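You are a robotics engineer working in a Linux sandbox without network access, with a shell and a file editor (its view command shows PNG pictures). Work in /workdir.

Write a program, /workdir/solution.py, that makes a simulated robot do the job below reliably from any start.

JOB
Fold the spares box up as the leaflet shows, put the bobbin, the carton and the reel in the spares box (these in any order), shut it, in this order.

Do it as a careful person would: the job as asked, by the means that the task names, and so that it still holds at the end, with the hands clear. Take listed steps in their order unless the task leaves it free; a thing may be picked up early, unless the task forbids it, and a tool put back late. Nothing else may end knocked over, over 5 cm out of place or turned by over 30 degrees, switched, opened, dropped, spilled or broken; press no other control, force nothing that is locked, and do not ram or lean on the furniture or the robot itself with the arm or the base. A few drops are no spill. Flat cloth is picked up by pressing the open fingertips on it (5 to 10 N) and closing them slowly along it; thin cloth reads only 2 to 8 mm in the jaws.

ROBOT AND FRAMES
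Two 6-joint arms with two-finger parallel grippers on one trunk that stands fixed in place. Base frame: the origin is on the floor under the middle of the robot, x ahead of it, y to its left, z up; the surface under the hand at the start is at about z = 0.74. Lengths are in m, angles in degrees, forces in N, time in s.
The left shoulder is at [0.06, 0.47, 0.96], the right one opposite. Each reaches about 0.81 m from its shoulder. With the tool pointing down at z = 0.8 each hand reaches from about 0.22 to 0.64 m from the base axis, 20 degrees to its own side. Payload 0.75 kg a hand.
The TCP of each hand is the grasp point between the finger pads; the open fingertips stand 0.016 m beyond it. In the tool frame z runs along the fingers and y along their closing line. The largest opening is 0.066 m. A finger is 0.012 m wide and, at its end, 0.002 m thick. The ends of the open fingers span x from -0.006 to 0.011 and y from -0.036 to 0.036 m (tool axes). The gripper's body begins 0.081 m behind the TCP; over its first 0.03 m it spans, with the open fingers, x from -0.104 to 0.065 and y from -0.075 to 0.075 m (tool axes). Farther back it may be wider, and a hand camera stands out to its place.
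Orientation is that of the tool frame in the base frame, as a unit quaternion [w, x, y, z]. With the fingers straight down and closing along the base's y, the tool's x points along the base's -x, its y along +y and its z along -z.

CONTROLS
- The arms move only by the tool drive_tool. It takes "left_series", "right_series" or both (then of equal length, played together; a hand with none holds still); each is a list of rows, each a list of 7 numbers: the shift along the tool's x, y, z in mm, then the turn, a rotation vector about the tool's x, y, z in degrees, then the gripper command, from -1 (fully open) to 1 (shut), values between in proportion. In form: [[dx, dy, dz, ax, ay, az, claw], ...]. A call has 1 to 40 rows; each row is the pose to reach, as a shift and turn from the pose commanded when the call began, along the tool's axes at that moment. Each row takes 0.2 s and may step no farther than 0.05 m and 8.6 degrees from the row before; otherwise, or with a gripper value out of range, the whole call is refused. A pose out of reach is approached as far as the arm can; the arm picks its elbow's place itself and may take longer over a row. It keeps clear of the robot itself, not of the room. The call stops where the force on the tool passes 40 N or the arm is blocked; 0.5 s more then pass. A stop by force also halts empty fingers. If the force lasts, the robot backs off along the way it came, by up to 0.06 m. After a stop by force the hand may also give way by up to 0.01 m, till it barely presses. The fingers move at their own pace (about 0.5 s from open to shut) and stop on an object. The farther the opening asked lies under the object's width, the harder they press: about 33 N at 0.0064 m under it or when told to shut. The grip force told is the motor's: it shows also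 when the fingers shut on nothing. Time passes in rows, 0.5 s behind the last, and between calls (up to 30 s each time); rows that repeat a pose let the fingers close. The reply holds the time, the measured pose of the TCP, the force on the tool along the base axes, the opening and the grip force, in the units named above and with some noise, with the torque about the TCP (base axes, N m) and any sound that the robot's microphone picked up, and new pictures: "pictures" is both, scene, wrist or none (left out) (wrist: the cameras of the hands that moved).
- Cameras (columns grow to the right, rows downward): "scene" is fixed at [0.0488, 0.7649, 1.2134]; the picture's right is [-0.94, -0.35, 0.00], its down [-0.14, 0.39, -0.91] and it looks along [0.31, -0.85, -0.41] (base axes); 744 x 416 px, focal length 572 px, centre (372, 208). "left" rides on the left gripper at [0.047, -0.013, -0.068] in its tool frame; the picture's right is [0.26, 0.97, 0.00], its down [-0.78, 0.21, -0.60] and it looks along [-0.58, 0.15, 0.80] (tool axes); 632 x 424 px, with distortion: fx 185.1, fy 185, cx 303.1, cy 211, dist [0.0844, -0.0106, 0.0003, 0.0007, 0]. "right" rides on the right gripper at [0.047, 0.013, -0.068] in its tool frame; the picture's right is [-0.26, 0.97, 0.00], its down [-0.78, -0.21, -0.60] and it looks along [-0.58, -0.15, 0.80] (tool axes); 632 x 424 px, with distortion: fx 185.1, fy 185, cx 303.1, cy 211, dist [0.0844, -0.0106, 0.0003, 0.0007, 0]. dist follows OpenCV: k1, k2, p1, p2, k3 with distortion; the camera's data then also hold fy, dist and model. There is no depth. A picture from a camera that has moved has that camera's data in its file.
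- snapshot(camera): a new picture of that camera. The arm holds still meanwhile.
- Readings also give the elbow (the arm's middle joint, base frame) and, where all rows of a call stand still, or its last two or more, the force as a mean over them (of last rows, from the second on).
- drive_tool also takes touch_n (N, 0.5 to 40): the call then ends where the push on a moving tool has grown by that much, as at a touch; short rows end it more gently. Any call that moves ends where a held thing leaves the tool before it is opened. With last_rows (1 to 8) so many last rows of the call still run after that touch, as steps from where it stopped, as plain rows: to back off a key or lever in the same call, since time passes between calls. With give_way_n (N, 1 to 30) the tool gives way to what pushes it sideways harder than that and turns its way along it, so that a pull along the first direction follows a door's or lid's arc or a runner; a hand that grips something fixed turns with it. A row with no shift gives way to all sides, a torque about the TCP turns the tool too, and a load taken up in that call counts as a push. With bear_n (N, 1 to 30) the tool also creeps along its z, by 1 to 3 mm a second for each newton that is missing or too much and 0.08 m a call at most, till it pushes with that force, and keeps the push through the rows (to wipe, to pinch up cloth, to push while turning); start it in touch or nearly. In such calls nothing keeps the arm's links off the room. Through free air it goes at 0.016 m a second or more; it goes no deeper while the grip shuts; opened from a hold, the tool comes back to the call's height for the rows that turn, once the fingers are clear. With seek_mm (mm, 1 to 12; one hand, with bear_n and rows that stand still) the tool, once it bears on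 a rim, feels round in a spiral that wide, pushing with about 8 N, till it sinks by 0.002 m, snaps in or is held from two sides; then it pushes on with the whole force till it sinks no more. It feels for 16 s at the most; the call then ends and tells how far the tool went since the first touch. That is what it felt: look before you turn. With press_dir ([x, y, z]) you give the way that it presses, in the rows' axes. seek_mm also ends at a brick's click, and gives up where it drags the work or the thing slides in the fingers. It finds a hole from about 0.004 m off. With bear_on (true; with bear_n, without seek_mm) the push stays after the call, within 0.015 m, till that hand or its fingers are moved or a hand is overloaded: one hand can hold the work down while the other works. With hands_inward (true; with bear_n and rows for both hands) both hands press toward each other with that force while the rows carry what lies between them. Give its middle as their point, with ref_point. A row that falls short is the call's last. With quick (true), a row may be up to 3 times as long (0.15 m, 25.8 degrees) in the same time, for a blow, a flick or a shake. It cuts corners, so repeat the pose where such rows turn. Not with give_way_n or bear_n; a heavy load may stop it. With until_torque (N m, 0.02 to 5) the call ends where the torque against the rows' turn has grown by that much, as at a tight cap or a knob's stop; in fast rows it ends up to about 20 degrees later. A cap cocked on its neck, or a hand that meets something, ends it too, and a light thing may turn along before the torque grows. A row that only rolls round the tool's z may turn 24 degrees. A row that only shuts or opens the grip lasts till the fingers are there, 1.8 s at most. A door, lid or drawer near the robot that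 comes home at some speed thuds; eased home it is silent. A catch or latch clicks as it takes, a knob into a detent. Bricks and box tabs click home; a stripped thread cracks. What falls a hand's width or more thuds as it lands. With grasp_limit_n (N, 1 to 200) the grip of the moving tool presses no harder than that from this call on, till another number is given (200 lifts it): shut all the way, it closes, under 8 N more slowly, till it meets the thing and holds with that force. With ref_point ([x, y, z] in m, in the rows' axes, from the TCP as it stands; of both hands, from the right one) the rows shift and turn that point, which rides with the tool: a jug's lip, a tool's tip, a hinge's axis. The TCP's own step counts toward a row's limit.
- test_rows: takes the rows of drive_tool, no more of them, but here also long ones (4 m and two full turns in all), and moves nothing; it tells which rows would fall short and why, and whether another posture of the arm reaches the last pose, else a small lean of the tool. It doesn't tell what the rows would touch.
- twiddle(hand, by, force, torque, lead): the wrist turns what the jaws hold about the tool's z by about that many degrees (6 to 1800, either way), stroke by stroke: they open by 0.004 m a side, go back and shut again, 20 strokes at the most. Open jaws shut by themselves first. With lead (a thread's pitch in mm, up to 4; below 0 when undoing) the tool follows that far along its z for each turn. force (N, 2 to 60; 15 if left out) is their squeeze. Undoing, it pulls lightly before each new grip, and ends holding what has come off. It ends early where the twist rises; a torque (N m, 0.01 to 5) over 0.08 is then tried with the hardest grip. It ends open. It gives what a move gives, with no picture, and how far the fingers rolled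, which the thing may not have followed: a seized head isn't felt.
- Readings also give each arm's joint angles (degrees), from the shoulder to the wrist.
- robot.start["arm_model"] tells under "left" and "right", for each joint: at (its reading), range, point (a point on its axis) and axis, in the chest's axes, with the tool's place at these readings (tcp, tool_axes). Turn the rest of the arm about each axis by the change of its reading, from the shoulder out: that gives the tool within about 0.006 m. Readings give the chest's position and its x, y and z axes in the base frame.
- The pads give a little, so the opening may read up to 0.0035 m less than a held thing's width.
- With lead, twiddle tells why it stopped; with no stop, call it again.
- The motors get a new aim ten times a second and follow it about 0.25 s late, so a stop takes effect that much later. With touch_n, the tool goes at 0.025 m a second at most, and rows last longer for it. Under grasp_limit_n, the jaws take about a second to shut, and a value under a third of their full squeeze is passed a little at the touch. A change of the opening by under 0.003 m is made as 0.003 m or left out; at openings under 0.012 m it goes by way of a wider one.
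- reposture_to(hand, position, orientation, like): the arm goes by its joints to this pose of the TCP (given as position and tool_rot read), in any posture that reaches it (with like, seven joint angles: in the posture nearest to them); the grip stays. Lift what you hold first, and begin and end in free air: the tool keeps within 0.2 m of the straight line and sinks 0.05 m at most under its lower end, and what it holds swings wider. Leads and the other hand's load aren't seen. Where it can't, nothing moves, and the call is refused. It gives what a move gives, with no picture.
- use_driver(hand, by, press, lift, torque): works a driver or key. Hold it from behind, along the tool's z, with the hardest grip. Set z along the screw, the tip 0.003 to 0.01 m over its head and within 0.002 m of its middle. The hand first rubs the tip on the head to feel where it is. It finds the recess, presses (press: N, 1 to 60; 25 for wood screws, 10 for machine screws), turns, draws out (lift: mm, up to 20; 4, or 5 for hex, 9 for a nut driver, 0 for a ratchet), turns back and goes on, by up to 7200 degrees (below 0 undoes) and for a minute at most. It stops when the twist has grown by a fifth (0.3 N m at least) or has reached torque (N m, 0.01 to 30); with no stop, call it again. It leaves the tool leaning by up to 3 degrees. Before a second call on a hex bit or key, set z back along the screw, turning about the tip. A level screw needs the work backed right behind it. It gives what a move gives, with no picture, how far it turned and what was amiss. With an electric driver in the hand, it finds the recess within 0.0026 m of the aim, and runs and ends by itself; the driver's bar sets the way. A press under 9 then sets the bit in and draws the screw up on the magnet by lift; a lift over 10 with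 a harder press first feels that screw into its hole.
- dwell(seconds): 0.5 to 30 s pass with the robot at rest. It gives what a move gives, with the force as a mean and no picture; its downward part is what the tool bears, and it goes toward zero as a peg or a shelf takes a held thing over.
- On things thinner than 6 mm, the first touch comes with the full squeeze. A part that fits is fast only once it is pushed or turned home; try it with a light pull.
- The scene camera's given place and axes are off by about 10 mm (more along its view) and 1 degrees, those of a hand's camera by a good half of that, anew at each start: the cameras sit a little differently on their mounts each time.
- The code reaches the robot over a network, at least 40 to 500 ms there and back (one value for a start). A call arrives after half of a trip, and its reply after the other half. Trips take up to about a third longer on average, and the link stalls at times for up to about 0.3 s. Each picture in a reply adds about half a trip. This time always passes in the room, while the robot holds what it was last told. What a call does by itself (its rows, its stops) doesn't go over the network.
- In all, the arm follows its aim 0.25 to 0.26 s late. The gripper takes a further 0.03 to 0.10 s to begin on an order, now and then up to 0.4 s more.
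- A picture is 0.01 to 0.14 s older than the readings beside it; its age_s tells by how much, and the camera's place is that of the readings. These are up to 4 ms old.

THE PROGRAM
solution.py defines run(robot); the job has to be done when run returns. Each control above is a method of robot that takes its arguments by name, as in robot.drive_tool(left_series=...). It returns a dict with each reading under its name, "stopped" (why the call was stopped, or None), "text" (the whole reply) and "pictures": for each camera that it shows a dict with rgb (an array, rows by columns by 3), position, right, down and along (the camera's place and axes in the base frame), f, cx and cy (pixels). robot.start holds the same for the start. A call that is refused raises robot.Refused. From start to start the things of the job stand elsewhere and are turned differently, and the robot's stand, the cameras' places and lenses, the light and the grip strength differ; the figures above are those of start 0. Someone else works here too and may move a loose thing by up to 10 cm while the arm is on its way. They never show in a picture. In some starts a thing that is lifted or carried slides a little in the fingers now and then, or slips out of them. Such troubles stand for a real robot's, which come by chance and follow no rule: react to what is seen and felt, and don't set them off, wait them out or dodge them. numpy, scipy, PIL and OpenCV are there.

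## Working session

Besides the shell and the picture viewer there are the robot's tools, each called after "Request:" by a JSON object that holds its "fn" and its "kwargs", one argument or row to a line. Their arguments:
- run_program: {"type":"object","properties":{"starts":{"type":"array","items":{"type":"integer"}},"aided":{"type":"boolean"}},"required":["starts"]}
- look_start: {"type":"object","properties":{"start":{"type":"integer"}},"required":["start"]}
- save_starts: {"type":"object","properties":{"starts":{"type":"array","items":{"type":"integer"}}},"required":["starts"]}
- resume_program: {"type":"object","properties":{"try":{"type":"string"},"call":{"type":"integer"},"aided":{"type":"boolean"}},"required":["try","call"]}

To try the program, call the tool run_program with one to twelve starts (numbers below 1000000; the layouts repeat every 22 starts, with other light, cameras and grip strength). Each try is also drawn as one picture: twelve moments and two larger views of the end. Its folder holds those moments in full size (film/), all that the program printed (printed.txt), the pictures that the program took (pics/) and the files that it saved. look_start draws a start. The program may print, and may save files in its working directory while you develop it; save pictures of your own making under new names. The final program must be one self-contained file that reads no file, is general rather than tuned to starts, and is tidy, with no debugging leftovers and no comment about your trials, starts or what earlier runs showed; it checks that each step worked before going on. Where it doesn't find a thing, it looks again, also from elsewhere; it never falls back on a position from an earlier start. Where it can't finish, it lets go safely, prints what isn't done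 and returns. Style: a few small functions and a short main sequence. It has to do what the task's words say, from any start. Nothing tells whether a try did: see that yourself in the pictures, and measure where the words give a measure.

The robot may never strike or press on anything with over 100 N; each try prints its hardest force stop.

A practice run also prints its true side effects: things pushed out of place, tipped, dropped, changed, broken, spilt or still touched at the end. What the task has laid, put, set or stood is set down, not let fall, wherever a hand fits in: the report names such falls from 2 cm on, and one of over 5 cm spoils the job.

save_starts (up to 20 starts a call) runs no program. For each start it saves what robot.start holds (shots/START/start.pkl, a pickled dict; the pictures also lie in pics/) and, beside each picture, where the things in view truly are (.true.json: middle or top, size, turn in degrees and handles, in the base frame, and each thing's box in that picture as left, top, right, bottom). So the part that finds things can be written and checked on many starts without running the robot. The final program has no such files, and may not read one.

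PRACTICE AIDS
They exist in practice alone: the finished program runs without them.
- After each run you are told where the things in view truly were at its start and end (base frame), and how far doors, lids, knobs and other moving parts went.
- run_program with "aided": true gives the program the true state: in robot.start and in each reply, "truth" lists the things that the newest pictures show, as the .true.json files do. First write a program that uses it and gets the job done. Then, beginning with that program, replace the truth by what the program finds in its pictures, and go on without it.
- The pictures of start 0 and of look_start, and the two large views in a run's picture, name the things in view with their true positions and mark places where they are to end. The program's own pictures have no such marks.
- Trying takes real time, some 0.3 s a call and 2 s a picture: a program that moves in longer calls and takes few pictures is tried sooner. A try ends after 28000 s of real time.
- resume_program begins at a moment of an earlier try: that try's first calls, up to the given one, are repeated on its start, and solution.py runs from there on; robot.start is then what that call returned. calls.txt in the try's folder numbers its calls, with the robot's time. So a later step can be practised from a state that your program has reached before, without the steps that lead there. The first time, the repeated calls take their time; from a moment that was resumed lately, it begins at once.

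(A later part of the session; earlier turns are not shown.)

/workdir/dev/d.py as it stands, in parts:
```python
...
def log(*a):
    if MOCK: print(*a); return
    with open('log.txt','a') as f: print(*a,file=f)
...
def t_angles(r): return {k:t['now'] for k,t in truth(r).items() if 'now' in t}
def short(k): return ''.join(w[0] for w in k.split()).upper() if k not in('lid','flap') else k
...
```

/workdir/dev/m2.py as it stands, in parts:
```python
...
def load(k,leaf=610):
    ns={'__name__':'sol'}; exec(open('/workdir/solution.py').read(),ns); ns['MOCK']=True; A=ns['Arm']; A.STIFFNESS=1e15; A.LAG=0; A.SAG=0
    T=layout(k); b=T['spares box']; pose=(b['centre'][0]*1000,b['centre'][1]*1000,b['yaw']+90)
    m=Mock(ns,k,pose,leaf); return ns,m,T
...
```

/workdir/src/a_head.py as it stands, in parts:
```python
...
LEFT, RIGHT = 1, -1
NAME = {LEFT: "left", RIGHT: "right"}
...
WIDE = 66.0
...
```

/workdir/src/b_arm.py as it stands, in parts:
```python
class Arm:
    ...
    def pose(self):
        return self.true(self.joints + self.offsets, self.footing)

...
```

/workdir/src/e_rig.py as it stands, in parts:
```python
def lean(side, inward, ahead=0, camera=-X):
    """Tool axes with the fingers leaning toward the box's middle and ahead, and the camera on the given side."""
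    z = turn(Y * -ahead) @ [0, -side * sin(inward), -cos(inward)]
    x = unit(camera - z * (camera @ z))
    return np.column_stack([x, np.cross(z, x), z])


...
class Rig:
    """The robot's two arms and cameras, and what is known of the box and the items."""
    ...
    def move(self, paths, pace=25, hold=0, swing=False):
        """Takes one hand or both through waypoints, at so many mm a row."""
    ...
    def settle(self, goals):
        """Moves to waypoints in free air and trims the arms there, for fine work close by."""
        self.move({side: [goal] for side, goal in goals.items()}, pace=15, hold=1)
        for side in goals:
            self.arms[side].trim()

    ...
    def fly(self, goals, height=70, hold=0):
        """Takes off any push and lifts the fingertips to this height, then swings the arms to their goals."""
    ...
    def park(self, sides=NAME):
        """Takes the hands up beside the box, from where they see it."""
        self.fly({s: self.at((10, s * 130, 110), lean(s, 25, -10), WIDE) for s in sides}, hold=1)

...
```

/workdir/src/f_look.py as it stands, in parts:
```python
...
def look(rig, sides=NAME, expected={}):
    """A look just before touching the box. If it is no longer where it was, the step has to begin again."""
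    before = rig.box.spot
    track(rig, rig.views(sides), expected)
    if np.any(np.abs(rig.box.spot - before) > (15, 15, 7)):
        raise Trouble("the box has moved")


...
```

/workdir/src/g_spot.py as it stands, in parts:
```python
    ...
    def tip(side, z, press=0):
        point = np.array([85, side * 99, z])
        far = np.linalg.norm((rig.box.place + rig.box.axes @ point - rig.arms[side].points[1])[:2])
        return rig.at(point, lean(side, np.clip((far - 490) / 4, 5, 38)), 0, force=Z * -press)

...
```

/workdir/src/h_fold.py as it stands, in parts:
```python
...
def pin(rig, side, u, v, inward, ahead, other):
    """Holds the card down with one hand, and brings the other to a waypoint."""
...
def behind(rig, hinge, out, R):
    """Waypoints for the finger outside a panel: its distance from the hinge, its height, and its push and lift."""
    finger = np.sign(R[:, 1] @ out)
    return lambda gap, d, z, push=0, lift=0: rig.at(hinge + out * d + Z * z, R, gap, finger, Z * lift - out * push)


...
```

```bash
cd /workdir && grep "##" runs/042_start5/log.txt; grep -E "resume|see|gauge" runs/042_start5/log.txt | head
```

```text
## 12 10 [-0 5.9 -0.9|5 10|0.0] [1 0.0 -0.8|16 9|-0.0] [1 0.0 -0.4|16 2|0.2] [1 -0.2 -0.4|11 -0|0.2] [1 -0.2 -0.3|9 -3|0.3] [1 -0.6 0.6|8 -6|1.5] [1 -0.6 1.5|7 -5|2.3] [2 -0.7 3.3|7 -5|4.8]
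## 12 16 [-1 6.3 -1.0|6 10|0.3] [0 -0.9 -0.5|20 3|0.0] [0 -1.1 -0.2|19 3|0.3] [0 -1.2 -0.1|17 -1|0.3] [0 -1.2 0.1|10 -4|0.5] [0 -1.3 0.7|11 -6|1.1] [0 -1.2 2.0|12 -6|2.6] [0 -1.5 4.2|12 -5|5.6]
## 12 22 [-1 7.6 -1.0|5 9|0.3] [-1 -1.6 0.5|22 3|0.5] [-1 -1.8 0.9|26 2|0.9] [-1 -2.3 1.4|21 -1|1.3] [-1 -2.2 1.7|15 -4|1.5] [-0 -2.1 1.9|17 -5|1.8] [-0 -2.7 2.7|16 -6|3.1] [-0 -2.6 4.5|18 -6|4.8]
## 12 6 [-1 6.3 -1.0|6 10|0.0] [-1 -2.1 -0.5|8 3|-0.0] [-1 -2.3 -0.4|12 2|0.2] [-1 -2.2 -0.1|8 -2|0.4] [-1 -2.0 0.2|4 -4|0.7] [-1 -2.1 1.1|3 -6|1.8] [-1 -2.0 2.8|3 -6|3.9] [-1 -1.9 4.3|3 -5|5.8]
## 42 10 [4 1.9 0.4|7 12|0.4] [2 -2.7 0.5|17 13|0.3] [2 -2.8 0.6|18 11|0.3] [2 -2.8 0.7|14 3|0.3] [2 -2.7 1.0|9 -4|0.3] [2 -2.9 1.9|9 -5|1.5] [2 -3.0 4.3|7 -6|2.4] [2 -3.5 5.7|8 -5|4.0]
## 42 16 [1 4.1 0.5|10 15|0.5] [-2 -2.8 0.6|16 9|0.3] [-2 -2.9 0.6|18 10|0.3] [-1 -2.9 0.7|14 1|0.4] [-1 -2.9 1.8|13 -4|1.6] [-1 -3.2 2.0|10 -5|1.9] [-1 -3.1 2.6|11 -7|2.5] [-1 -3.5 5.2|9 -6|3.3]
## 28 13 [-2 6.5 0.0|4 9|0.5] [-2 -7.0 3.6|2 2|0.2] [-1 -8.8 4.1|2 1|0.2] [-1 -9.2 4.4|-1 -1|0.2] [-2 -9.6 6.7|-0 -5|0.2] [-2 -9.8 9.3|1 -4|0.2] [-2 -9.8 11.1|-0 -4|0.2] [-1 -10.6 13.7|-2 -4|0.2]
## 4 13 [-3 5.2 -1.1|3 11|0.2] [-3 -2.4 -0.7|18 3|0.0] [-3 -2.4 -0.5|16 3|0.2] [-3 -2.5 -0.3|14 -1|0.3] [-3 -2.3 -0.0|12 -4|0.6] [-3 -2.6 2.5|10 -6|3.8] [-3 -2.7 3.3|10 -6|4.5] [-3 -2.9 4.3|9 -6|5.8]
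resume 27 43.5 44.1
  see [147] d[-1 0 0] err[-0.3  0.7 -0.1] 
```

```bash
cd /workdir && cat > dev/x2.py <<'P'
RESUME='041_start5'
def run(robot):
    rig=Rig(robot); gap=WIDE
    def state():
        p,R=arm.pose(); tip=rig.box.axes.T@(p+R@[0,np.sign(R[1,1])*side*33,16]-rig.box.place); F=rig.box.axes.T@rig.robot.r[NAME[side]+'_force']
        return f"[{side*tip[1]-hv-r:.1f} {tip[2]:.1f}|{side*F[1]:.0f} {F[2]:.0f}|{t_angles(rig.robot.r).get(name,-9):.1f}]"
    for side,part,u,hv,r,trials in ((LEFT,' side',0,76.3,45,[(8,10,[[7]]),(8,14,[[7]]),(8,10,[[0,3.5,7]]),(8,14,[[0,3.5,7]]),(8,14,[[0,2,4,6,8],[10,12],[14,16],[18,20],[22,24],[26,28]])]),
                                    (RIGHT,' side',0,76.3,45,[(8,10,[[7]]),(8,14,[[7]]),(8,10,[[0,3.5,7]]),(8,14,[[0,3,6,10,14,18,22,26]])]),
                                    (LEFT,' wing',182,72,37,[(16,10,[[7]]),(16,14,[[7]]),(16,14,[[0,3,6,10,14,18,22,26]])]),
                                    (RIGHT,' wing',182,72,37,[(16,14,[[0,3,6],[10,14],[18,22],[26]])])):
        arm=rig.arms[side]; name=NAME[side]+part
        leaning=lambda t:behind(rig,np.array([u,side*hv,0]),side*Y,lean(side,t,15 if u else 0))
        pin(rig,-side,u*.8,25,28,12 if u else 0,leaning(12)(WIDE,r+6,60))
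        for tilt,push,calls in trials:
            finger=leaning(tilt); out=[]
            rig.fly({side:finger(gap,r+6,60)},height=55); look(rig,[side])
            rig.settle({side:finger(gap,r+6,10)})
            rig.move({side:[finger(gap,r+4,*p) for p in ((4,),(0,),(0,0,-6))]}); out.append(state())
            rig.move({side:[finger(gap,r,0,push,-5)]}); out.append(state())
            for zs in calls:
                rig.move({side:[finger(gap,np.sqrt(r*r-(.85*z)**2),z,push,0) for z in zs]}); out.append(state())
            rig.move({side:[finger(gap,r+8,zs[-1]+3)]}); out.append(state())
            log('##',short(name),tilt,push,calls[0],*out)
        rig.park()
P
./b dev/d.py dev/x2.py; python3 - <<'P'
import sys; sys.path.insert(0,'/workdir/dev')
from m2 import *
ns,m,T=load(5); ns['look']=lambda *a:0; ns['t_angles']=lambda r:{}; B=ns['Box']; ly=B.lying; B.lying=staticmethod(lambda x,y,yaw,a=():ly(308,30,-2,a)); ns['log']=lambda *a:0
ns['run'](m)
P
```

```text
(no output)
```

Request:
{"fn": "resume_program", "kwargs": {
  "try": "041_start5",
  "call": 27,
  "aided": true
}}

```text
start 5: the program ran to its end; ended at 213 s after 132 calls; force stops 0; side effects: none; picture: runs/043_start5/film.png
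truly, at the start (base frame, m): spares box middle [0.301, 0.076, 0.741], turned -110.0 degrees; bobbin middle [0.317, 0.292, 0.749], turned -86.0 degrees; spares box inside top [0.302, 0.075, 0.743], turned -110.0 degrees; carton middle [0.511, 0.257, 0.748], turned -52.0 degrees; reel middle [0.408, -0.142, 0.749], turned -59.0 degrees; spares box right back ear middle [0.351, -0.047, 0.741], turned to 0.0 degrees (shut 90.0, open 0.0); spares box right lid wing middle [0.437, -0.067, 0.741], turned to 0.0 degrees (shut 90.0, open 0.0); spares box right side middle [0.267, -0.018, 0.741], turned to -0.0 degrees (shut 90.0, open 0.0); spares box back wall middle [0.385, 0.046, 0.741], turned to -0.0 degrees (shut 90.0, open 0.0); spares box lid middle [0.464, 0.018, 0.741], turned to -0.0 degrees (shut 90.0, open 0.0); spares box right front ear middle [0.181, 0.013, 0.741], turned to -0.0 degrees (shut 90.0, open 0.0); spares box lid flap middle [0.539, -0.009, 0.741], turned to 0.0 degrees (shut 90.0, open 0.0); spares box left back ear middle [0.418, 0.139, 0.741], turned to 0.0 degrees (shut 90.0, open 0.0); spares box left lid wing middle [0.496, 0.1, 0.741], turned to 0.0 degrees (shut 90.0, open 0.0); spares box front wall middle [0.217, 0.106, 0.741], turned to -0.0 degrees (shut 90.0, open 0.0); spares box left side middle [0.334, 0.169, 0.741], turned to -0.0 degrees (shut 90.0, open 0.0)
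truly, at the end (base frame, m): spares box middle [0.319, 0.028, 0.742], turned -93.0 degrees; bobbin middle [0.317, 0.292, 0.749], turned -86.0 degrees; spares box inside top [0.321, 0.028, 0.743], turned -93.0 degrees; carton middle [0.511, 0.257, 0.748], turned -52.0 degrees; reel middle [0.408, -0.142, 0.749], turned -59.0 degrees; spares box left side middle [0.324, 0.126, 0.748], turned to 17.2 degrees (shut 90.0, open 0.0); spares box right side middle [0.314, -0.07, 0.747], turned to 13.3 degrees (shut 90.0, open 0.0); spares box left back ear middle [0.412, 0.122, 0.748], turned to 0.0 degrees (shut 90.0, open 0.0); spares box right back ear middle [0.403, -0.074, 0.747], turned to 0.1 degrees (shut 90.0, open 0.0); spares box left front ear middle [0.232, 0.13, 0.748], turned to -0.0 degrees (shut 90.0, open 0.0); spares box right front ear middle [0.223, -0.066, 0.747], turned to -0.0 degrees (shut 90.0, open 0.0); spares box back wall middle [0.408, 0.024, 0.742], turned to -0.0 degrees (shut 90.0, open 0.0); spares box left lid wing middle [0.499, 0.107, 0.748], turned to 24.0 degrees (shut 90.0, open 0.0); spares box front wall middle [0.23, 0.032, 0.742], turned to 0.0 degrees (shut 90.0, open 0.0); spares box right lid wing middle [0.49, -0.068, 0.748], turned to 21.4 degrees (shut 90.0, open 0.0); spares box wall top middle [0.204, 0.034, 0.742], turned to -0.0 degrees (shut 90.0, open 0.0)
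truly, parts that move: spares box right back ear turns from 90 (shut) to 0 (open) degrees: 0 at the start, 0 to 0.1 on the way, 0.1 at the end; spares box right lid wing turns from 90 (shut) to 0 (open) degrees: 0 at the start, 0 to 43.8 on the way, 21.4 at the end; spares box right side turns from 90 (shut) to 0 (open) degrees: -0 at the start, -0 to 36.4 on the way, 13.3 at the end; spares box back wall turns from 90 (shut) to 0 (open) degrees: -0 at the start, -0.2 to 0.1 on the way, -0 at the end; spares box lid turns from 90 (shut) to 0 (open) degrees: -0 at the start, -0.1 to 0.2 on the way, 0 at the end; spares box right front ear turns from 90 (shut) to 0 (open) degrees: -0 at the start, -0 to -0 on the way, -0 at the end; spares box lid flap turns from 90 (shut) to 0 (open) degrees: 0 at the start, 0 to 0 on the way, 0 at the end; spares box left back ear turns from 90 (shut) to 0 (open) degrees: 0 at the start, 0 to 0.1 on the way, 0 at the end
```

```bash
cd /workdir && grep "##" runs/043_start5/log.txt
```

```text
## LS 8 10 [7] [3.9 -1.1|6 8|0.0] [-0.4 -0.7|15 7|-0.0] [-0.6 3.4|9 -5|4.5] [9.1 7.8|-4 -5|0.7]
## LS 8 14 [7] [4.9 -1.2|3 11|0.7] [-1.2 -0.9|15 4|0.0] [-1.2 1.7|13 -6|2.8] [8.8 8.3|-6 -4|0.6]
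## LS 8 10 [0, 3.5, 7] [4.2 -1.0|6 10|0.6] [-0.8 -0.9|17 5|0.4] [-0.9 3.6|9 -7|5.2] [6.4 8.0|-6 -4|0.3]
## LS 8 14 [0, 3.5, 7] [5.4 -1.1|3 8|0.3] [-0.9 -0.5|17 4|0.0] [-1.1 3.2|13 -6|4.5] [9.4 9.8|-5 -4|0.1]
## LS 8 14 [0, 2, 4, 6, 8] [4.1 -0.9|3 10|0.1] [-1.0 -0.8|18 6|0.1] [-1.2 2.6|13 -6|4.2] [-1.6 6.8|12 -6|9.5] [-2.7 11.5|12 -6|15.5] [-4.7 18.0|11 -5|24.2] [-7.8 23.2|12 -3|31.7] [-13.2 30.5|10 -1|43.7] [8.1 29.1|-7 -4|17.3]
## RS 8 10 [7] [4.0 -1.0|6 10|0.1] [-0.1 -0.7|18 6|0.1] [-0.1 1.1|9 -6|2.4] [7.8 8.6|-6 -4|0.7]
## RS 8 14 [7] [2.8 -1.0|4 8|0.7] [-0.6 -0.7|20 5|0.5] [-0.6 1.6|13 -5|3.1] [7.2 8.8|-8 -3|0.5]
## RS 8 10 [0, 3.5, 7] [2.0 -0.7|6 7|0.5] [-0.5 -0.8|18 3|0.5] [-0.5 4.0|11 -6|6.3] [5.1 9.8|-6 -4|0.4]
## RS 8 14 [0, 3, 6, 10, 14, 18, 22, 26] [4.2 -0.9|7 7|0.4] [-0.4 -0.8|22 7|0.2] [-8.6 26.1|10 -3|36.4] [8.3 26.4|-7 -3|13.3]
## LW 16 10 [7] [4.6 1.3|5 12|0.0] [-0.8 1.5|17 11|-0.0] [-0.9 2.6|10 -4|1.3] [8.2 4.5|-6 -4|1.5]
## LW 16 14 [7] [4.5 1.1|9 13|1.4] [-1.4 1.1|19 9|1.5] [-1.7 3.1|13 -4|3.5] [8.1 3.7|-5 -4|1.4]
## LW 16 14 [0, 3, 6, 10, 14, 18, 22, 26] [3.2 1.4|4 12|1.4] [-0.8 1.3|20 10|1.2] [-6.9 21.7|11 -3|34.1] [9.2 22.7|-5 -2|24.1]
## RW 16 14 [0, 3, 6] [3.8 1.9|6 11|0.3] [-0.6 1.9|19 7|0.2] [-0.5 3.3|12 -4|1.5] [-1.0 7.3|12 -5|8.0] [-2.7 14.8|14 -5|19.9] [-10.2 27.8|10 -1|43.8] [7.4 24.3|-8 -3|21.4]
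```

```bash
cd /workdir && sed -n '/== fold_front/,$p' runs/041_start0/log.txt | grep -v "fly<" | cut -c1-170; echo; sed -n '/== raise_lid/,$p' runs/041_start5/log.txt | grep -v "fly<" | cut -c1-170
```

```text
== fold_front (resume at 294) spot 280 28 0
  see [220] d[-1 -1 0] err[-0.9 -0.4 -0.1] 
298 t436 grip_walls<fold_front l:e[1 1 -1]F[-4 7 2]w1.8 r:e[1 0 -1]F[-5 -8 1]w1.8 LS=90 RS=90 
299 t439 carry<fold_front l:e[2 2 -1]F[-6 7 1]w1.8 r:e[1 1 0]F[-7 -7 0]w1.8  
300 t442 rock<fold_front l:e[1 1 1]F[2 -2 5]w1.8 r:e[-1 0 2]F[-1 3 1]w1.8 box[-26 1 0] tilt50 LFE=87 FW=46 WT=3 
301 t443 wait<rock box[-26 1 0] tilt50  
302 t445 rock<fold_front l:e[2 1 2]F[-8 9 6]w1.8 r:e[2 -1 2]F[-8 -11 5]w1.8 box[1 1 0] tilt2 LFE=84 FW=20 
303 t447 release_walls<fold_front l:e[0 0 -4]F[-1 1 -4]w31.8 box[2 2 0] tilt2 LS=81 
304 t448 fold_front r:e[3 1 2]F[-8 -9 10]w1.8 box[3 3 -1] tilt2  
  see [101] d[2 2 0] err[-1.6 -1.3  0.1] FW:25/20
307 t453 raise_front<fold_front l:e[1 1 1]F[-2 4 3]w63.8 box[2 1 0] tilt2  
308 t456 raise_front<fold_front l:e[0 2 -1]F[-4 5 -2]w64.0 box[4 0 0] tilt4 LFE=87 FW=79 RFE=89 
309 t458 raise_front<fold_front l:e[1 1 2]F[-1 0 -4]w63.8 box[3 0 1] tilt1 RFE=86 LFE=84 FW=39 
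312 t466 roll_front<fold_front l:e[0 0 1]F[-5 5 2]w39.5 box[5 -1 0] IW=5 WT=6 LFE=88 FW=82 RFE=89 
313 t468 roll_front<fold_front l:e[1 0 3]F[-4 7 6]w56.0 box[5 0 0] LFE=97 WT=43 IW=13 FW=91 RFE=92 
314 t469 roll_front<fold_front l:e[-1 -1 0]F[-5 4 6]w46.0 box[5 0 0] WT=85 LS=89 
315 t470 roll_front<fold_front l:e[2 0 1]F[-2 4 7]w42.3 box[5 0 0] LFE=92 WT=98 IW=30 
316 t472 roll_front<fold_front l:e[3 1 -1]F[-3 5 4]w31.8 box[4 0 0] IW=55 
317 t473 roll_front<fold_front l:e[3 1 0]F[6 -4 3]w8.3 box[4 0 0] IW=108 WT=72 
318 t476 roll_front<fold_front l:e[2 2 -2]F[0 2 -3]w30.2 box[4 0 0] WT=75 IW=104 
320 t482 roll_front<fold_front l:e[0 3 -1]F[0 1 21]w0.0 box[4 0 0] WT=81 IW=98 
    heard: click, click
323 t487 release_walls<fold_front r:e[0 1 -4]F[-1 -1 -3]w31.5 box[4 0 0]  
  see [356] d[2 0 0] err[-1.2 -0.3 -0. ] WT:103/81 IW:99/98 FW:96/89
== crease_back (resume at 326) spot 370 26 0
  see [209] d[0 0 0] err[-1.7 -0.7  0. ] WT:103/81
330 t495 grip_walls<crease_back l:e[1 1 0]F[0 3 3]w2.0 r:e[-1 -1 -3]F[-2 -5 3]w1.8  
331 t498 carry<crease_back l:e[1 1 1]F[3 -6 -3]w1.8 r:e[0 0 -2]F[3 7 -5]w1.8  
332 t502 rock<crease_back l:e[4 2 0]F[-4 7 4]w1.8 r:e[2 0 0]F[-7 -9 2]w1.8 box[-6 1 0] tilt65 BW=65 
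333 t512 wait<rock box[-5 1 1] tilt66  
334 t516 rock<crease_back l:e[1 1 2]F[-1 0 7]w1.8 r:e[-1 -1 0]F[-1 0 3]w1.8 BW=31 
335 t518 carry<crease_back l:e[2 2 1]F[-5 7 6]w1.8 r:e[1 0 0]F[-5 -9 2]w1.8 box[3 1 0] tilt1  
336 t520 release_walls<crease_back l:e[1 3 -3]F[1 -2 -4]w31.8 r:e[-1 -1 -5]F[1 2 -3]w32.3 box[4 1 0]  
  see [372] d[2 1 0] err[-1.7 -0.3 -0. ] WT:103/81 BW:30/30
== raise_lid (resume at 339) spot 362 26 0
  see [286] d[1 0 0] err[-0.6 -0.1  0. ] WT:96/81
343 t531 raise_lid l:e[0 -1 -2]F[-6 3 2]w0.0 r:e[0 3 0]F[-1 -2 5]w8.5  
344 t532 raise_lid l:e[1 3 -2]F[-7 6 3]w0.0  
345 t538 raise_lid l:e[8 3 5]F[11 -4 0]w0.0 box[0 4 1] tilt1 lid=33 BW=91 
346 t548 wait<raise_lid box[-1 4 2]  
347 t552 raise_lid l:e[-2 0 -6]F[9 -2 -3]w0.0 box[0 4 1] lid=17 
348 t554 raise_lid r:e[0 0 -1]F[4 5 -3]w26.5 box[0 4 1]  
  see [403] d[-2 4 1] err[-1.4 -0.  -0.1] WT:96/81 lid:17/17 BW:47/48
== shut (resume at 351) spot 362 30 2
  see [189] d[0 0 0] err[-1.5  0.1  0.1] WT:96/81
355 t564 shut l:e[3 2 4]F[-9 6 1]w0.0 r:e[4 -1 -1]F[-4 -5 18]w0.0 box[2 -7 -5] BW=59 
356 t565 shut l:e[0 2 -7]F[10 -5 -3]w0.0 box[2 -7 -5] lid=20 BW=71 
357 t566 shut l:e[1 2 -5]F[10 -4 -3]w0.0 box[2 -7 -5] BW=88 
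358 t568 shut l:e[3 3 -1]F[8 -5 -1]w0.0 box[2 -7 -5] lid=38 BW=91 
359 t569 shut l:e[3 2 1]F[7 -3 -1]w0.0 box[2 -7 -5] lid=52 
360 t570 shut l:e[5 2 5]F[9 -3 1]w0.0 r:e[1 -1 -2]F[-4 -3 11]w0.0 box[2 -6 -3] lid=49 flap=78 
361 t571 shut l:e[7 2 7]F[9 -4 2]w0.0 r:e[2 -1 -3]F[-4 -4 17]w0.0 box[2 -6 -3] flap=99 
362 t572 shut l:e[3 1 7]F[3 -1 6]w0.0 r:e[1 -1 -2]F[4 9 9]w0.0 box[2 -6 -3] lid=60 
363 t573 shut l:e[-3 2 -4]F[4 -2 5]w0.0 r:e[1 -1 -2]F[1 7 9]w0.0 box[2 -6 -3] lid=79 
364 t574 shut l:e[-4 4 -9]F[3 -1 5]w0.0 r:e[1 -2 -3]F[0 2 7]w0.0 box[2 -6 -3] flap=92 lid=89 
365 t576 shut r:e[0 1 0]F[-3 -7 1]w0.0 box[2 -6 -3]  
366 t579 shut l:e[-2 3 -5]F[3 1 8]w0.0 r:e[0 -5 -8]F[-2 1 12]w0.0 box[1 -6 -3] flap=87 lid=94 
367 t584 wait<shut box[1 -6 -3]  
368 t586 shut l:e[0 1 -2]F[0 0 -3]w0.0 box[1 -6 -3]  
369 t588 shut r:e[1 -1 -2]F[0 -1 -4]w0.0 box[1 -6 -3]  
370 t594 wait<shut box[1 -6 -3]  
  see [390] d[1 -6 -3] err[-0.9 -0.2 -0. ] lid:91/94 BW:89/89 WT:96/81

== raise_lid (resume at 404) spot 365 27 0
  see [219] d[0 -1 0] err[ 0.  -0.3  0.2] 
408 t668 raise_lid l:e[2 -2 -4]F[-5 3 3]w0.0 r:e[2 2 3]F[-2 -4 7]w8.4 box[3 1 0]  
409 t670 raise_lid l:e[2 3 -5]F[-7 6 3]w0.0 box[3 0 0]  
410 t675 raise_lid l:e[30 21 5]F[19 7 1]w0.0 box[1 6 2] tilt9 LBE=102 lid=-8 BW=91 RBE=102 
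411 t686 wait<raise_lid box[-3 8 1] tilt9 LBE=110 RBE=110 
412 t690 raise_lid l:e[-2 0 -11]F[10 -3 -3]w0.0 box[-3 8 1] tilt6 LBE=90 RBE=92 lid=-1 BW=47 
413 t692 raise_lid r:e[1 0 -1]F[4 5 -3]w26.4 box[-1 4 0] BW=44 
  see [293] d[-1 5 0] err[-0.3  0.7 -0.1] BW:39/44
PRINT Went wrong: raise_lid: the back wall stands at 39 degrees
  see [306] d[0 0 0] err[-0.5  0.6 -0. ] 
  see [175] d[0 -1 0] err[-0.1  0.2  0.4] 
423 t707 raise_lid l:e[2 -3 0]F[-5 3 3]w0.0 r:e[1 3 3]F[-3 -6 7]w8.4  
424 t708 raise_lid l:e[0 -1 -3]F[-7 5 3]w0.0  
425 t714 raise_lid l:e[8 3 1]F[11 -4 0]w0.0 box[-2 6 3] tilt1 lid=33 LBE=93 BW=91 
426 t725 wait<raise_lid box[-2 6 3]  
427 t729 raise_lid l:e[-1 1 -10]F[10 -3 -4]w0.0 box[-2 6 2] LBE=90 lid=17 
428 t731 raise_lid r:e[0 0 0]F[4 5 -3]w25.5 box[-1 6 2] BW=48 
  see [334] d[-2 6 2] err[-1.1  0.1 -0.2] lid:18/17 BW:48/48
== shut (resume at 431) spot 362 36 2
  see [229] d[0 0 0] err[-0.9  0.   0.2] 
435 t742 shut l:e[3 0 2]F[-8 6 0]w0.0 r:e[5 -1 0]F[-3 -3 15]w0.0 box[1 -9 -5] BW=59 
436 t743 shut l:e[-1 0 -10]F[10 -7 -4]w0.0 box[1 -9 -5] lid=20 BW=71 
437 t745 shut l:e[1 1 -8]F[9 -6 -4]w0.0 box[1 -9 -5] BW=88 
438 t746 shut l:e[4 2 -4]F[8 -5 -1]w0.0 box[1 -9 -5] lid=37 BW=91 
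439 t748 shut l:e[3 1 -1]F[8 -4 -1]w0.0 box[0 -9 -5] lid=52 
440 t749 shut l:e[8 2 5]F[9 -4 3]w0.0 r:e[3 -1 0]F[-2 -4 8]w0.0 box[1 -9 -4] flap=84 lid=47 
441 t750 shut l:e[10 2 6]F[9 -5 3]w0.0 r:e[4 0 -1]F[-4 -7 14]w0.0 box[1 -9 -4] flap=105 
442 t751 shut l:e[3 -1 6]F[5 -1 7]w0.0 r:e[2 -1 -1]F[2 7 9]w0.0 box[-2 -7 -2] lid=56 
443 t752 shut l:e[-1 -1 -3]F[4 0 8]w0.0 r:e[1 -1 0]F[3 7 9]w0.0 box[-2 -7 -2] lid=75 
444 t753 shut l:e[-4 1 -9]F[3 -2 4]w0.0 r:e[-1 -1 -1]F[0 5 6]w0.0 box[-2 -7 -2] flap=91 lid=89 
445 t756 shut r:e[0 0 1]F[-3 -8 0]w0.0 box[-2 -7 -2]  
446 t759 shut l:e[-2 1 -5]F[2 2 11]w0.0 r:e[1 -5 -7]F[0 2 10]w0.0 box[-2 -7 -2] flap=87 lid=93 
447 t764 wait<shut box[-2 -7 -2]  
448 t766 shut l:e[1 0 -5]F[1 0 -4]w0.0 box[-2 -7 -2]  
449 t768 shut r:e[1 -1 -1]F[-1 -1 -4]w0.0 box[-2 -7 -2] BW=87 
450 t774 wait<shut box[-2 -7 -2]  
  see [237] d[-2 -7 -2] err[0.3 0.4 0.1] lid:99/95 BW:89/87
PRINT Went wrong: shut: the flap stands at 32 degrees
  see [258] d[0 0 0] err[ 0.3  0.6 -0. ] 
  see [170] d[-1 0 0] err[-0.7  0.5 -0.1] flap:32/85
460 t786 shut l:e[2 -2 7]F[-9 5 2]w0.0 r:e[4 0 0]F[-1 1 14]w0.0  
461 t787 shut l:e[-1 1 -12]F[10 -6 -4]w0.0  
462 t789 shut l:e[-1 0 -10]F[9 -5 -3]w0.0  
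463 t790 shut l:e[0 1 -10]F[7 -5 -3]w0.0  
464 t791 shut l:e[0 1 -8]F[6 -6 -3]w0.0  
465 t793 shut l:e[1 2 -8]F[6 -5 -3]w0.0 r:e[0 -1 -2]F[-2 1 5]w0.0  
466 t794 shut l:e[0 2 -8]F[6 -6 -2]w0.0 r:e[1 -2 -2]F[-6 -7 14]w0.0  
467 t795 shut l:e[-3 0 -7]F[2 -2 1]w0.0 r:e[0 -2 -2]F[1 6 10]w0.0  
468 t796 shut l:e[-4 2 -11]F[1 0 2]w0.0 r:e[1 -3 -2]F[0 7 8]w0.0  
469 t797 shut l:e[-4 3 -12]F[2 1 6]w0.0 r:e[0 -3 -3]F[0 4 7]w0.0  
470 t799 shut r:e[-1 0 3]F[-4 -8 1]w0.0  
471 t802 shut l:e[-2 2 -6]F[-1 4 14]w0.0 r:e[1 -6 -8]F[0 2 9]w0.0 flap=84 lid=96 
472 t808 wait<shut  
473 t810 shut l:e[1 0 -6]F[0 0 -5]w0.0 box[2 -3 0]  
474 t812 shut r:e[2 0 -1]F[0 -1 -4]w0.0 box[2 -3 0]  
475 t818 wait<shut box[2 -3 0]  
  see [328] d[2 -2 0] err[-0.2  0.4  0. ] lid:91/96 BW:88/88
```

```bash
cd /workdir; ls; wc -l src/*.py dev/*.py; cat src/a_head.py src/b_arm.py src/c_box.py
```

```text
b
dev
last
mk
pics
runs
sheet.py
shots
solution.py
src
start0
v
    39 src/a_head.py
   141 src/b_arm.py
    89 src/c_box.py
   221 src/d_view.py
    54 src/d_z_things.py
   102 src/e_rig.py
    74 src/f_look.py
   125 src/g_spot.py
   215 src/h_fold.py
    25 src/j_shut.py
    21 dev/a1.py
    11 dev/a2.py
    14 dev/a3.py
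    10 dev/a4.py
     5 dev/a5.py
    51 dev/arm2.py
    47 dev/base.py
   101 dev/d.py
    13 dev/e1.py
    15 dev/e10.py
    17 dev/e11.py
    12 dev/e12.py
    21 dev/e13.py
    15 dev/e14.py
    42 dev/e15.py
    68 dev/e16.py
    56 dev/e17.py
    30 dev/e18.py
    18 dev/e2.py
    27 dev/e3.py
    26 dev/e4.py
    17 dev/e5.py
    42 dev/e6.py
     9 dev/e7.py
    18 dev/e8.py
    11 dev/e9.py
    15 dev/f1.py
    16 dev/fing.py
    54 dev/fit0.py
    57 dev/fit1.py
    22 dev/fit2.py
    24 dev/fit3.py
    25 dev/geo.py
    76 dev/h.py
    34 dev/kin.py
    29 dev/m2.py
     8 dev/main0.py
    62 dev/mock.py
   157 dev/ops.py
     6 dev/q5.py
    14 dev/rect.py
    10 dev/t1.py
    22 dev/t10.py
     4 dev/t11.py
     9 dev/t12.py
     8 dev/t13.py
     5 dev/t14.py
    14 dev/t2.py
    37 dev/t3.py
    10 dev/t4.py
    16 dev/t5.py
    27 dev/t6.py
    11 dev/t7.py
    11 dev/t8.py
    31 dev/t9.py
    11 dev/tops.py
    36 dev/v0.py
    39 dev/x1.py
    24 dev/x2.py
  2726 total
import itertools
import re

import cv2
import numpy as np
from scipy.optimize import least_squares
from scipy.spatial.transform import Rotation

X, Y, Z = np.eye(3)
LEFT, RIGHT = 1, -1
NAME = {LEFT: "left", RIGHT: "right"}
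BENCH = 740.0
WIDE = 66.0


class Trouble(Exception):
    """A step did not work."""


def turn(vector):
    return Rotation.from_rotvec(vector, degrees=True).as_matrix()


def turn_of(matrix):
    return Rotation.from_matrix(matrix).as_rotvec(degrees=True)


def unit(vector):
    return np.asarray(vector, float) / np.linalg.norm(vector)


def cos(degrees):
    return np.cos(np.radians(degrees))


def sin(degrees):
    return np.sin(np.radians(degrees))


class Arm:
    """One arm: its kinematics, and rows that allow for its soft joints. Lengths in mm."""

    JOINTS = [0, 1, 3, 4, 5, 6]
    LAG = np.array([0.2, 1.0, 0.55, 0.35, 0.25, 0.35])
    SAG = np.array([0, 0.35, 0, 0, 0.2, 0])
    STIFFNESS = np.array([170, 250, 390, 70, 170, 15.0]) * 1000

    def __init__(self, side, start):
        self.name = NAME[side]
        model, chest = start["arm_model"][self.name], np.array(start["chest position"])
        self.zero = np.array(model["at"])[self.JOINTS]
        self.range = np.array(model["range"])[self.JOINTS]
        self.points = (np.array(model["point"])[self.JOINTS] + chest) * 1000
        self.axes = np.array([unit(a) for a in np.array(model["axis"])[self.JOINTS]])
        self.tcp = (np.array(model["tcp"]) + chest) * 1000
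        self.frame = turn(turn_of(np.array(model["tool_axes"]).T))
        self.errors = self.offsets, self.footing, self.mount = np.zeros((3, 6))
        self.heading = np.zeros(6)
        self.gap = WIDE
        self.read(start)
        self.command = self.told
        self.relax()

    def forward(self, joints):
        """Place, axes and Jacobian of the tool."""
        R, t, points, axes = np.eye(3), np.zeros(3), [], []
        for point, axis, step in zip(self.points, self.axes, turn(self.axes * (joints - self.zero)[:, None])):
            points.append(R @ point + t)
            axes.append(R @ axis)
            R, t = R @ step, R @ (point - step @ point) + t
        p = R @ self.tcp + t
        return p, R @ self.frame, np.vstack([np.cross(axes, p - points).T, np.transpose(axes)])

    def inverse(self, p, R, joints):
        """Joint angles near the given ones for this pose, and whether they reach it."""
        joints, weight = np.array(joints, float), np.repeat([1, 200], 3)
        for _ in range(40):
            here, axes, J = self.forward(joints)
            miss = np.r_[p - here, np.radians(turn_of(R @ axes.T))] * weight
            if np.abs(miss).max() < 0.02:
                break
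            J = J * weight[:, None]
            step = np.degrees(np.linalg.solve(J.T @ J + np.eye(6), J.T @ miss))
            joints += step * min(1, 15 / np.abs(step).max())
        free = np.all(joints > self.range[:, 0] + 3) and np.all(joints < self.range[:, 1] - 3)
        return joints, np.abs(miss).max() < 0.3 and free and joints[2] > 25

    def read(self, reply):
        w, x, y, z = reply[self.name + "_tool_rot"]
        self.told = np.array(reply[self.name + "_position"]) * 1000, Rotation.from_quat([x, y, z, w]).as_matrix()
        self.joints = self.inverse(*self.told, np.array(reply[self.name + "_joint angles"])[self.JOINTS])[0]
        self.width = reply[self.name + "_gripper_width"] * 1000

    def relax(self):
        """Plans on from where the arm has got to."""
        self.aim, self.force, self.bias = self.joints + self.offsets, np.zeros(3), np.zeros(6)

    def trim(self):
        """Makes up for how far the arm is off its aim, until its next swing."""
        self.bias = self.bias + np.clip(self.aim - self.offsets - self.joints, -0.8, 0.8)

    def correct(self, errors):
        """Takes over how far the joints, the arm's footing and the camera's mount are off."""
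        self.aim = self.aim + errors[0] - self.offsets
        self.errors = self.offsets, self.footing, self.mount = errors

    def true(self, joints, footing):
        p, R, _ = self.forward(joints)
        tilt = turn(footing[3:])
        return tilt @ (p - self.points[1]) + self.points[1] + footing[:3], tilt @ R

    def pose(self):
        return self.true(self.joints + self.offsets, self.footing)

    def aimed(self):
        return self.true(self.aim, self.footing)

    def posture(self, p, R):
        """The natural joint angles for a pose."""
        wrist = p - 200 * R[:, 2] - self.points[1]
        for roll in (0, -110, 110):
            joints = self.inverse(p, R, [np.degrees(np.arctan2(wrist[1], wrist[0])), 30, 80, 0, 70, roll])[0]
            joints[3:] = (joints[3:] + 180) % 360 - 180
            if joints[4] < 0:
                joints[3:] = (joints[3:] * [1, -1, 1] + [0, 180, 0]) % 360 - 180
            joints, ok = self.inverse(p, R, joints)
            if ok:
                return joints
        raise Trouble(f"a pose is out of the {self.name} arm's reach")

    def line(self, joints, p, R, count=1, pace=25):
        """Joint angles along a straight line to a pose."""
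        here, axes, _ = self.forward(joints)
        angle, steps = turn_of(axes.T @ R), []
        count = int(np.ceil(max(count, np.linalg.norm(p - here) / pace, np.linalg.norm(angle) / 7) - 1e-3))
        for share in np.arange(1, count + 1) / count:
            joints, ok = self.inverse(here + (p - here) * share, axes @ turn(angle * share), joints)
            if not ok:
                raise Trouble(f"a path is out of the {self.name} arm's reach")
            steps.append(joints)
        return steps

    def swing(self, joints, p, R, count):
        """Joint angles along an even swing of the joints to a pose."""
        goal = self.posture(p, R)
        probe = [self.forward(between)[:2] for between in np.linspace(joints, goal, 9)]
        count = max(count, *(8 * max(np.linalg.norm(b[0] - a[0]) / 40, np.linalg.norm(turn_of(a[1].T @ b[1])) / 7.3)
                             for a, b in zip(probe, probe[1:])))
        return np.linspace(joints, goal, int(np.ceil(count)) + 1)[1:]

    def plan(self, path, pace, swing):
        """Commanded poses and gaps that take the true tool through waypoints (place, axes, gap, force)."""
        commands, level = [], turn(-self.footing[3:])
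        if swing:
            self.bias = np.zeros(6)
        for p, R, gap, force in path:
            p, R = level @ (p - self.points[1] - self.footing[:3]) + self.points[1], level @ R
            count = max(np.linalg.norm(force - self.force) / 6, abs(gap - self.gap) / 20, 1)
            steps = self.swing(self.aim, p, R, count) if swing else self.line(self.aim, p, R, count, pace)
            for done, joints in enumerate(steps, 1):
                share = done / len(steps)
                self.heading = np.clip(self.heading + (joints - self.aim) / 0.3, -1, 1)
                self.aim = joints
                torque = self.forward(joints)[2][:3].T @ (self.force + (force - self.force) * share)
                lead = self.LAG * self.heading - self.SAG + self.bias + np.degrees(torque / self.STIFFNESS)
                place, axes, _ = self.forward(joints - self.offsets + lead)
                before = commands[-1] if commands else self.command
                shift, angle = place - before[0], turn_of(before[1].T @ axes)
                parts = int(max(np.linalg.norm(shift) / 49, np.linalg.norm(angle) / 8.5)) + 1
                for part in np.arange(1, parts + 1) / parts:
                    commands.append((before[0] + shift * part, before[1] @ turn(angle * part), self.gap + (gap - self.gap) * share))
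            self.gap, self.force = gap, force
        return commands

    def rows(self, commands):
        p0, R0 = self.command
        self.command = commands[-1][:2]
        return [np.r_[R0.T @ (p - p0), turn_of(R0.T @ R), np.clip(1 - 2 * gap / WIDE, -1, 1)].tolist() for p, R, gap in commands]


def blank():
    """The panels of the flat blank: parent, direction from the hinge and outline, which begins on the hinge.

    The box's own frame has its origin in the middle of the floor, u toward the lid and v to the left.
    """
    def whole(*half):
        return [*half, *((u, -v) for u, v in half[::-1])]

    table = {
        "floor": (None, X, whole((-66.4, 76.3), (66.6, 76.3))),
        "front wall": ("floor", -X, whole((-66.4, 77.5), (-112, 77.5))),
        "wall top": ("front wall", -X, whole((-112, 73.5), (-118.5, 73.5))),
        "inner wall": ("wall top", -X, whole((-118.5, 73.4), (-161.2, 70.6))),
        "back wall": ("floor", X, whole((66.6, 76.4), (112, 76.4))),
        "lid": ("back wall", X, whole((112, 72.6), (235, 72.6))),
        "flap": ("lid", X, whole((235, 67.7), (271.7, 55.4))),
    }
    for s, name in NAME.items():
        for part, parent, out, outline in (
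                (" side", "floor", Y, [(-63.2, 76.3), (63.2, 76.3), (63.2, 121.3), (-63.2, 121.3)]),
                (" front ear", name + " side", -X, [(-63.2, 79.9), (-121.9, 79.7), (-121.9, 109.2), (-102, 119.3), (-63.2, 119.3)]),
                (" back ear", name + " side", X, [(63.2, 79.9), (115.6, 79.9), (115.6, 109.6), (95.3, 119.6), (63.2, 119.6)]),
                (" wing", "lid", Y, [(117.8, 72), (119.3, 79), (125, 87.9), (138.3, 98.6), (158.2, 109), (213.9, 109), (228.4, 72)]),
                (" tab", "inner wall", -X, [(-161.2, 25.5), (-164.2, 26), (-164.2, 59.8), (-161.2, 60.2)])):
            table[name + part] = parent, out * [1, s, 1], [(u, s * v) for u, v in outline]
    return table


class Panel:
    """A panel's hinge, and points along both rims of its board."""

    def __init__(self, parent, out, outline):
        self.parent, self.axis, self.pivot = parent, np.cross(out, Z), np.array([*outline[0], 1.5])
        corners = np.array(outline, float)
        rim = np.vstack([np.linspace(a, b, int(np.linalg.norm(b - a) / 10) + 1, endpoint=False)
                         for a, b in zip(corners, np.roll(corners, -1, 0))])
        self.points = np.vstack([np.c_[rim, np.full(len(rim), z)] for z in (0.0, 3.0)])


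PANELS = {name: Panel(*entry) for name, entry in blank().items()}
HINGES = [name for name in PANELS if name != "floor" and "tab" not in name]


class Box:
    """Where the box lies, and how far each of its creases is folded."""

    def __init__(self, place, axes, angles):
        self.place, self.axes, self.angles = np.array(place, float), axes, dict(angles)

    @staticmethod
    def lying(x, y, yaw, angles=()):
        return Box([x, y, BENCH], turn(Z * yaw), angles)

    @property
    def spot(self):
        """Its x, y and turn on the bench."""
        return np.r_[self.place[:2], turn_of(self.axes)[2]]

    def folded(self, angles):
        return Box(self.place, self.axes, {**self.angles, **angles})

    def changed(self, step):
        """The box after a shift, a turn and a change of each hinge's angle."""
        angles = {name: self.angles.get(name, 0) + change for name, change in zip(HINGES, step[6:])}
        return Box(self.place + step[:3], turn(step[3:6]) @ self.axes, angles)

    def frames(self):
        frames = {None: (self.axes, self.place)}
        folds = turn([panel.axis * self.angles.get(name, 0) for name, panel in PANELS.items()])
        for (name, panel), fold in zip(PANELS.items(), folds):
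            R, t = frames[panel.parent]
            frames[name] = R @ fold, t + R @ (panel.pivot - fold @ panel.pivot)
        return frames

    def solids(self):
        frames = self.frames()
        return {name: panel.points @ frames[name][0].T + frames[name][1] for name, panel in PANELS.items()}

    def motions(self, name, points, frames):
        """How points of a panel move with each number of a step."""
        motions = np.zeros((len(points), 6 + len(HINGES), 3))
        motions[:, :3] = np.eye(3)
        motions[:, 3:6] = np.radians(np.cross(np.eye(3), (points - self.place)[:, None]))
        while name:
            panel, (R, t) = PANELS[name], frames[name]
            if name in HINGES:
                motions[:, 6 + HINGES.index(name)] = np.radians(np.cross(R @ panel.axis, points - R @ panel.pivot - t))
            name = panel.parent
        return motions
```

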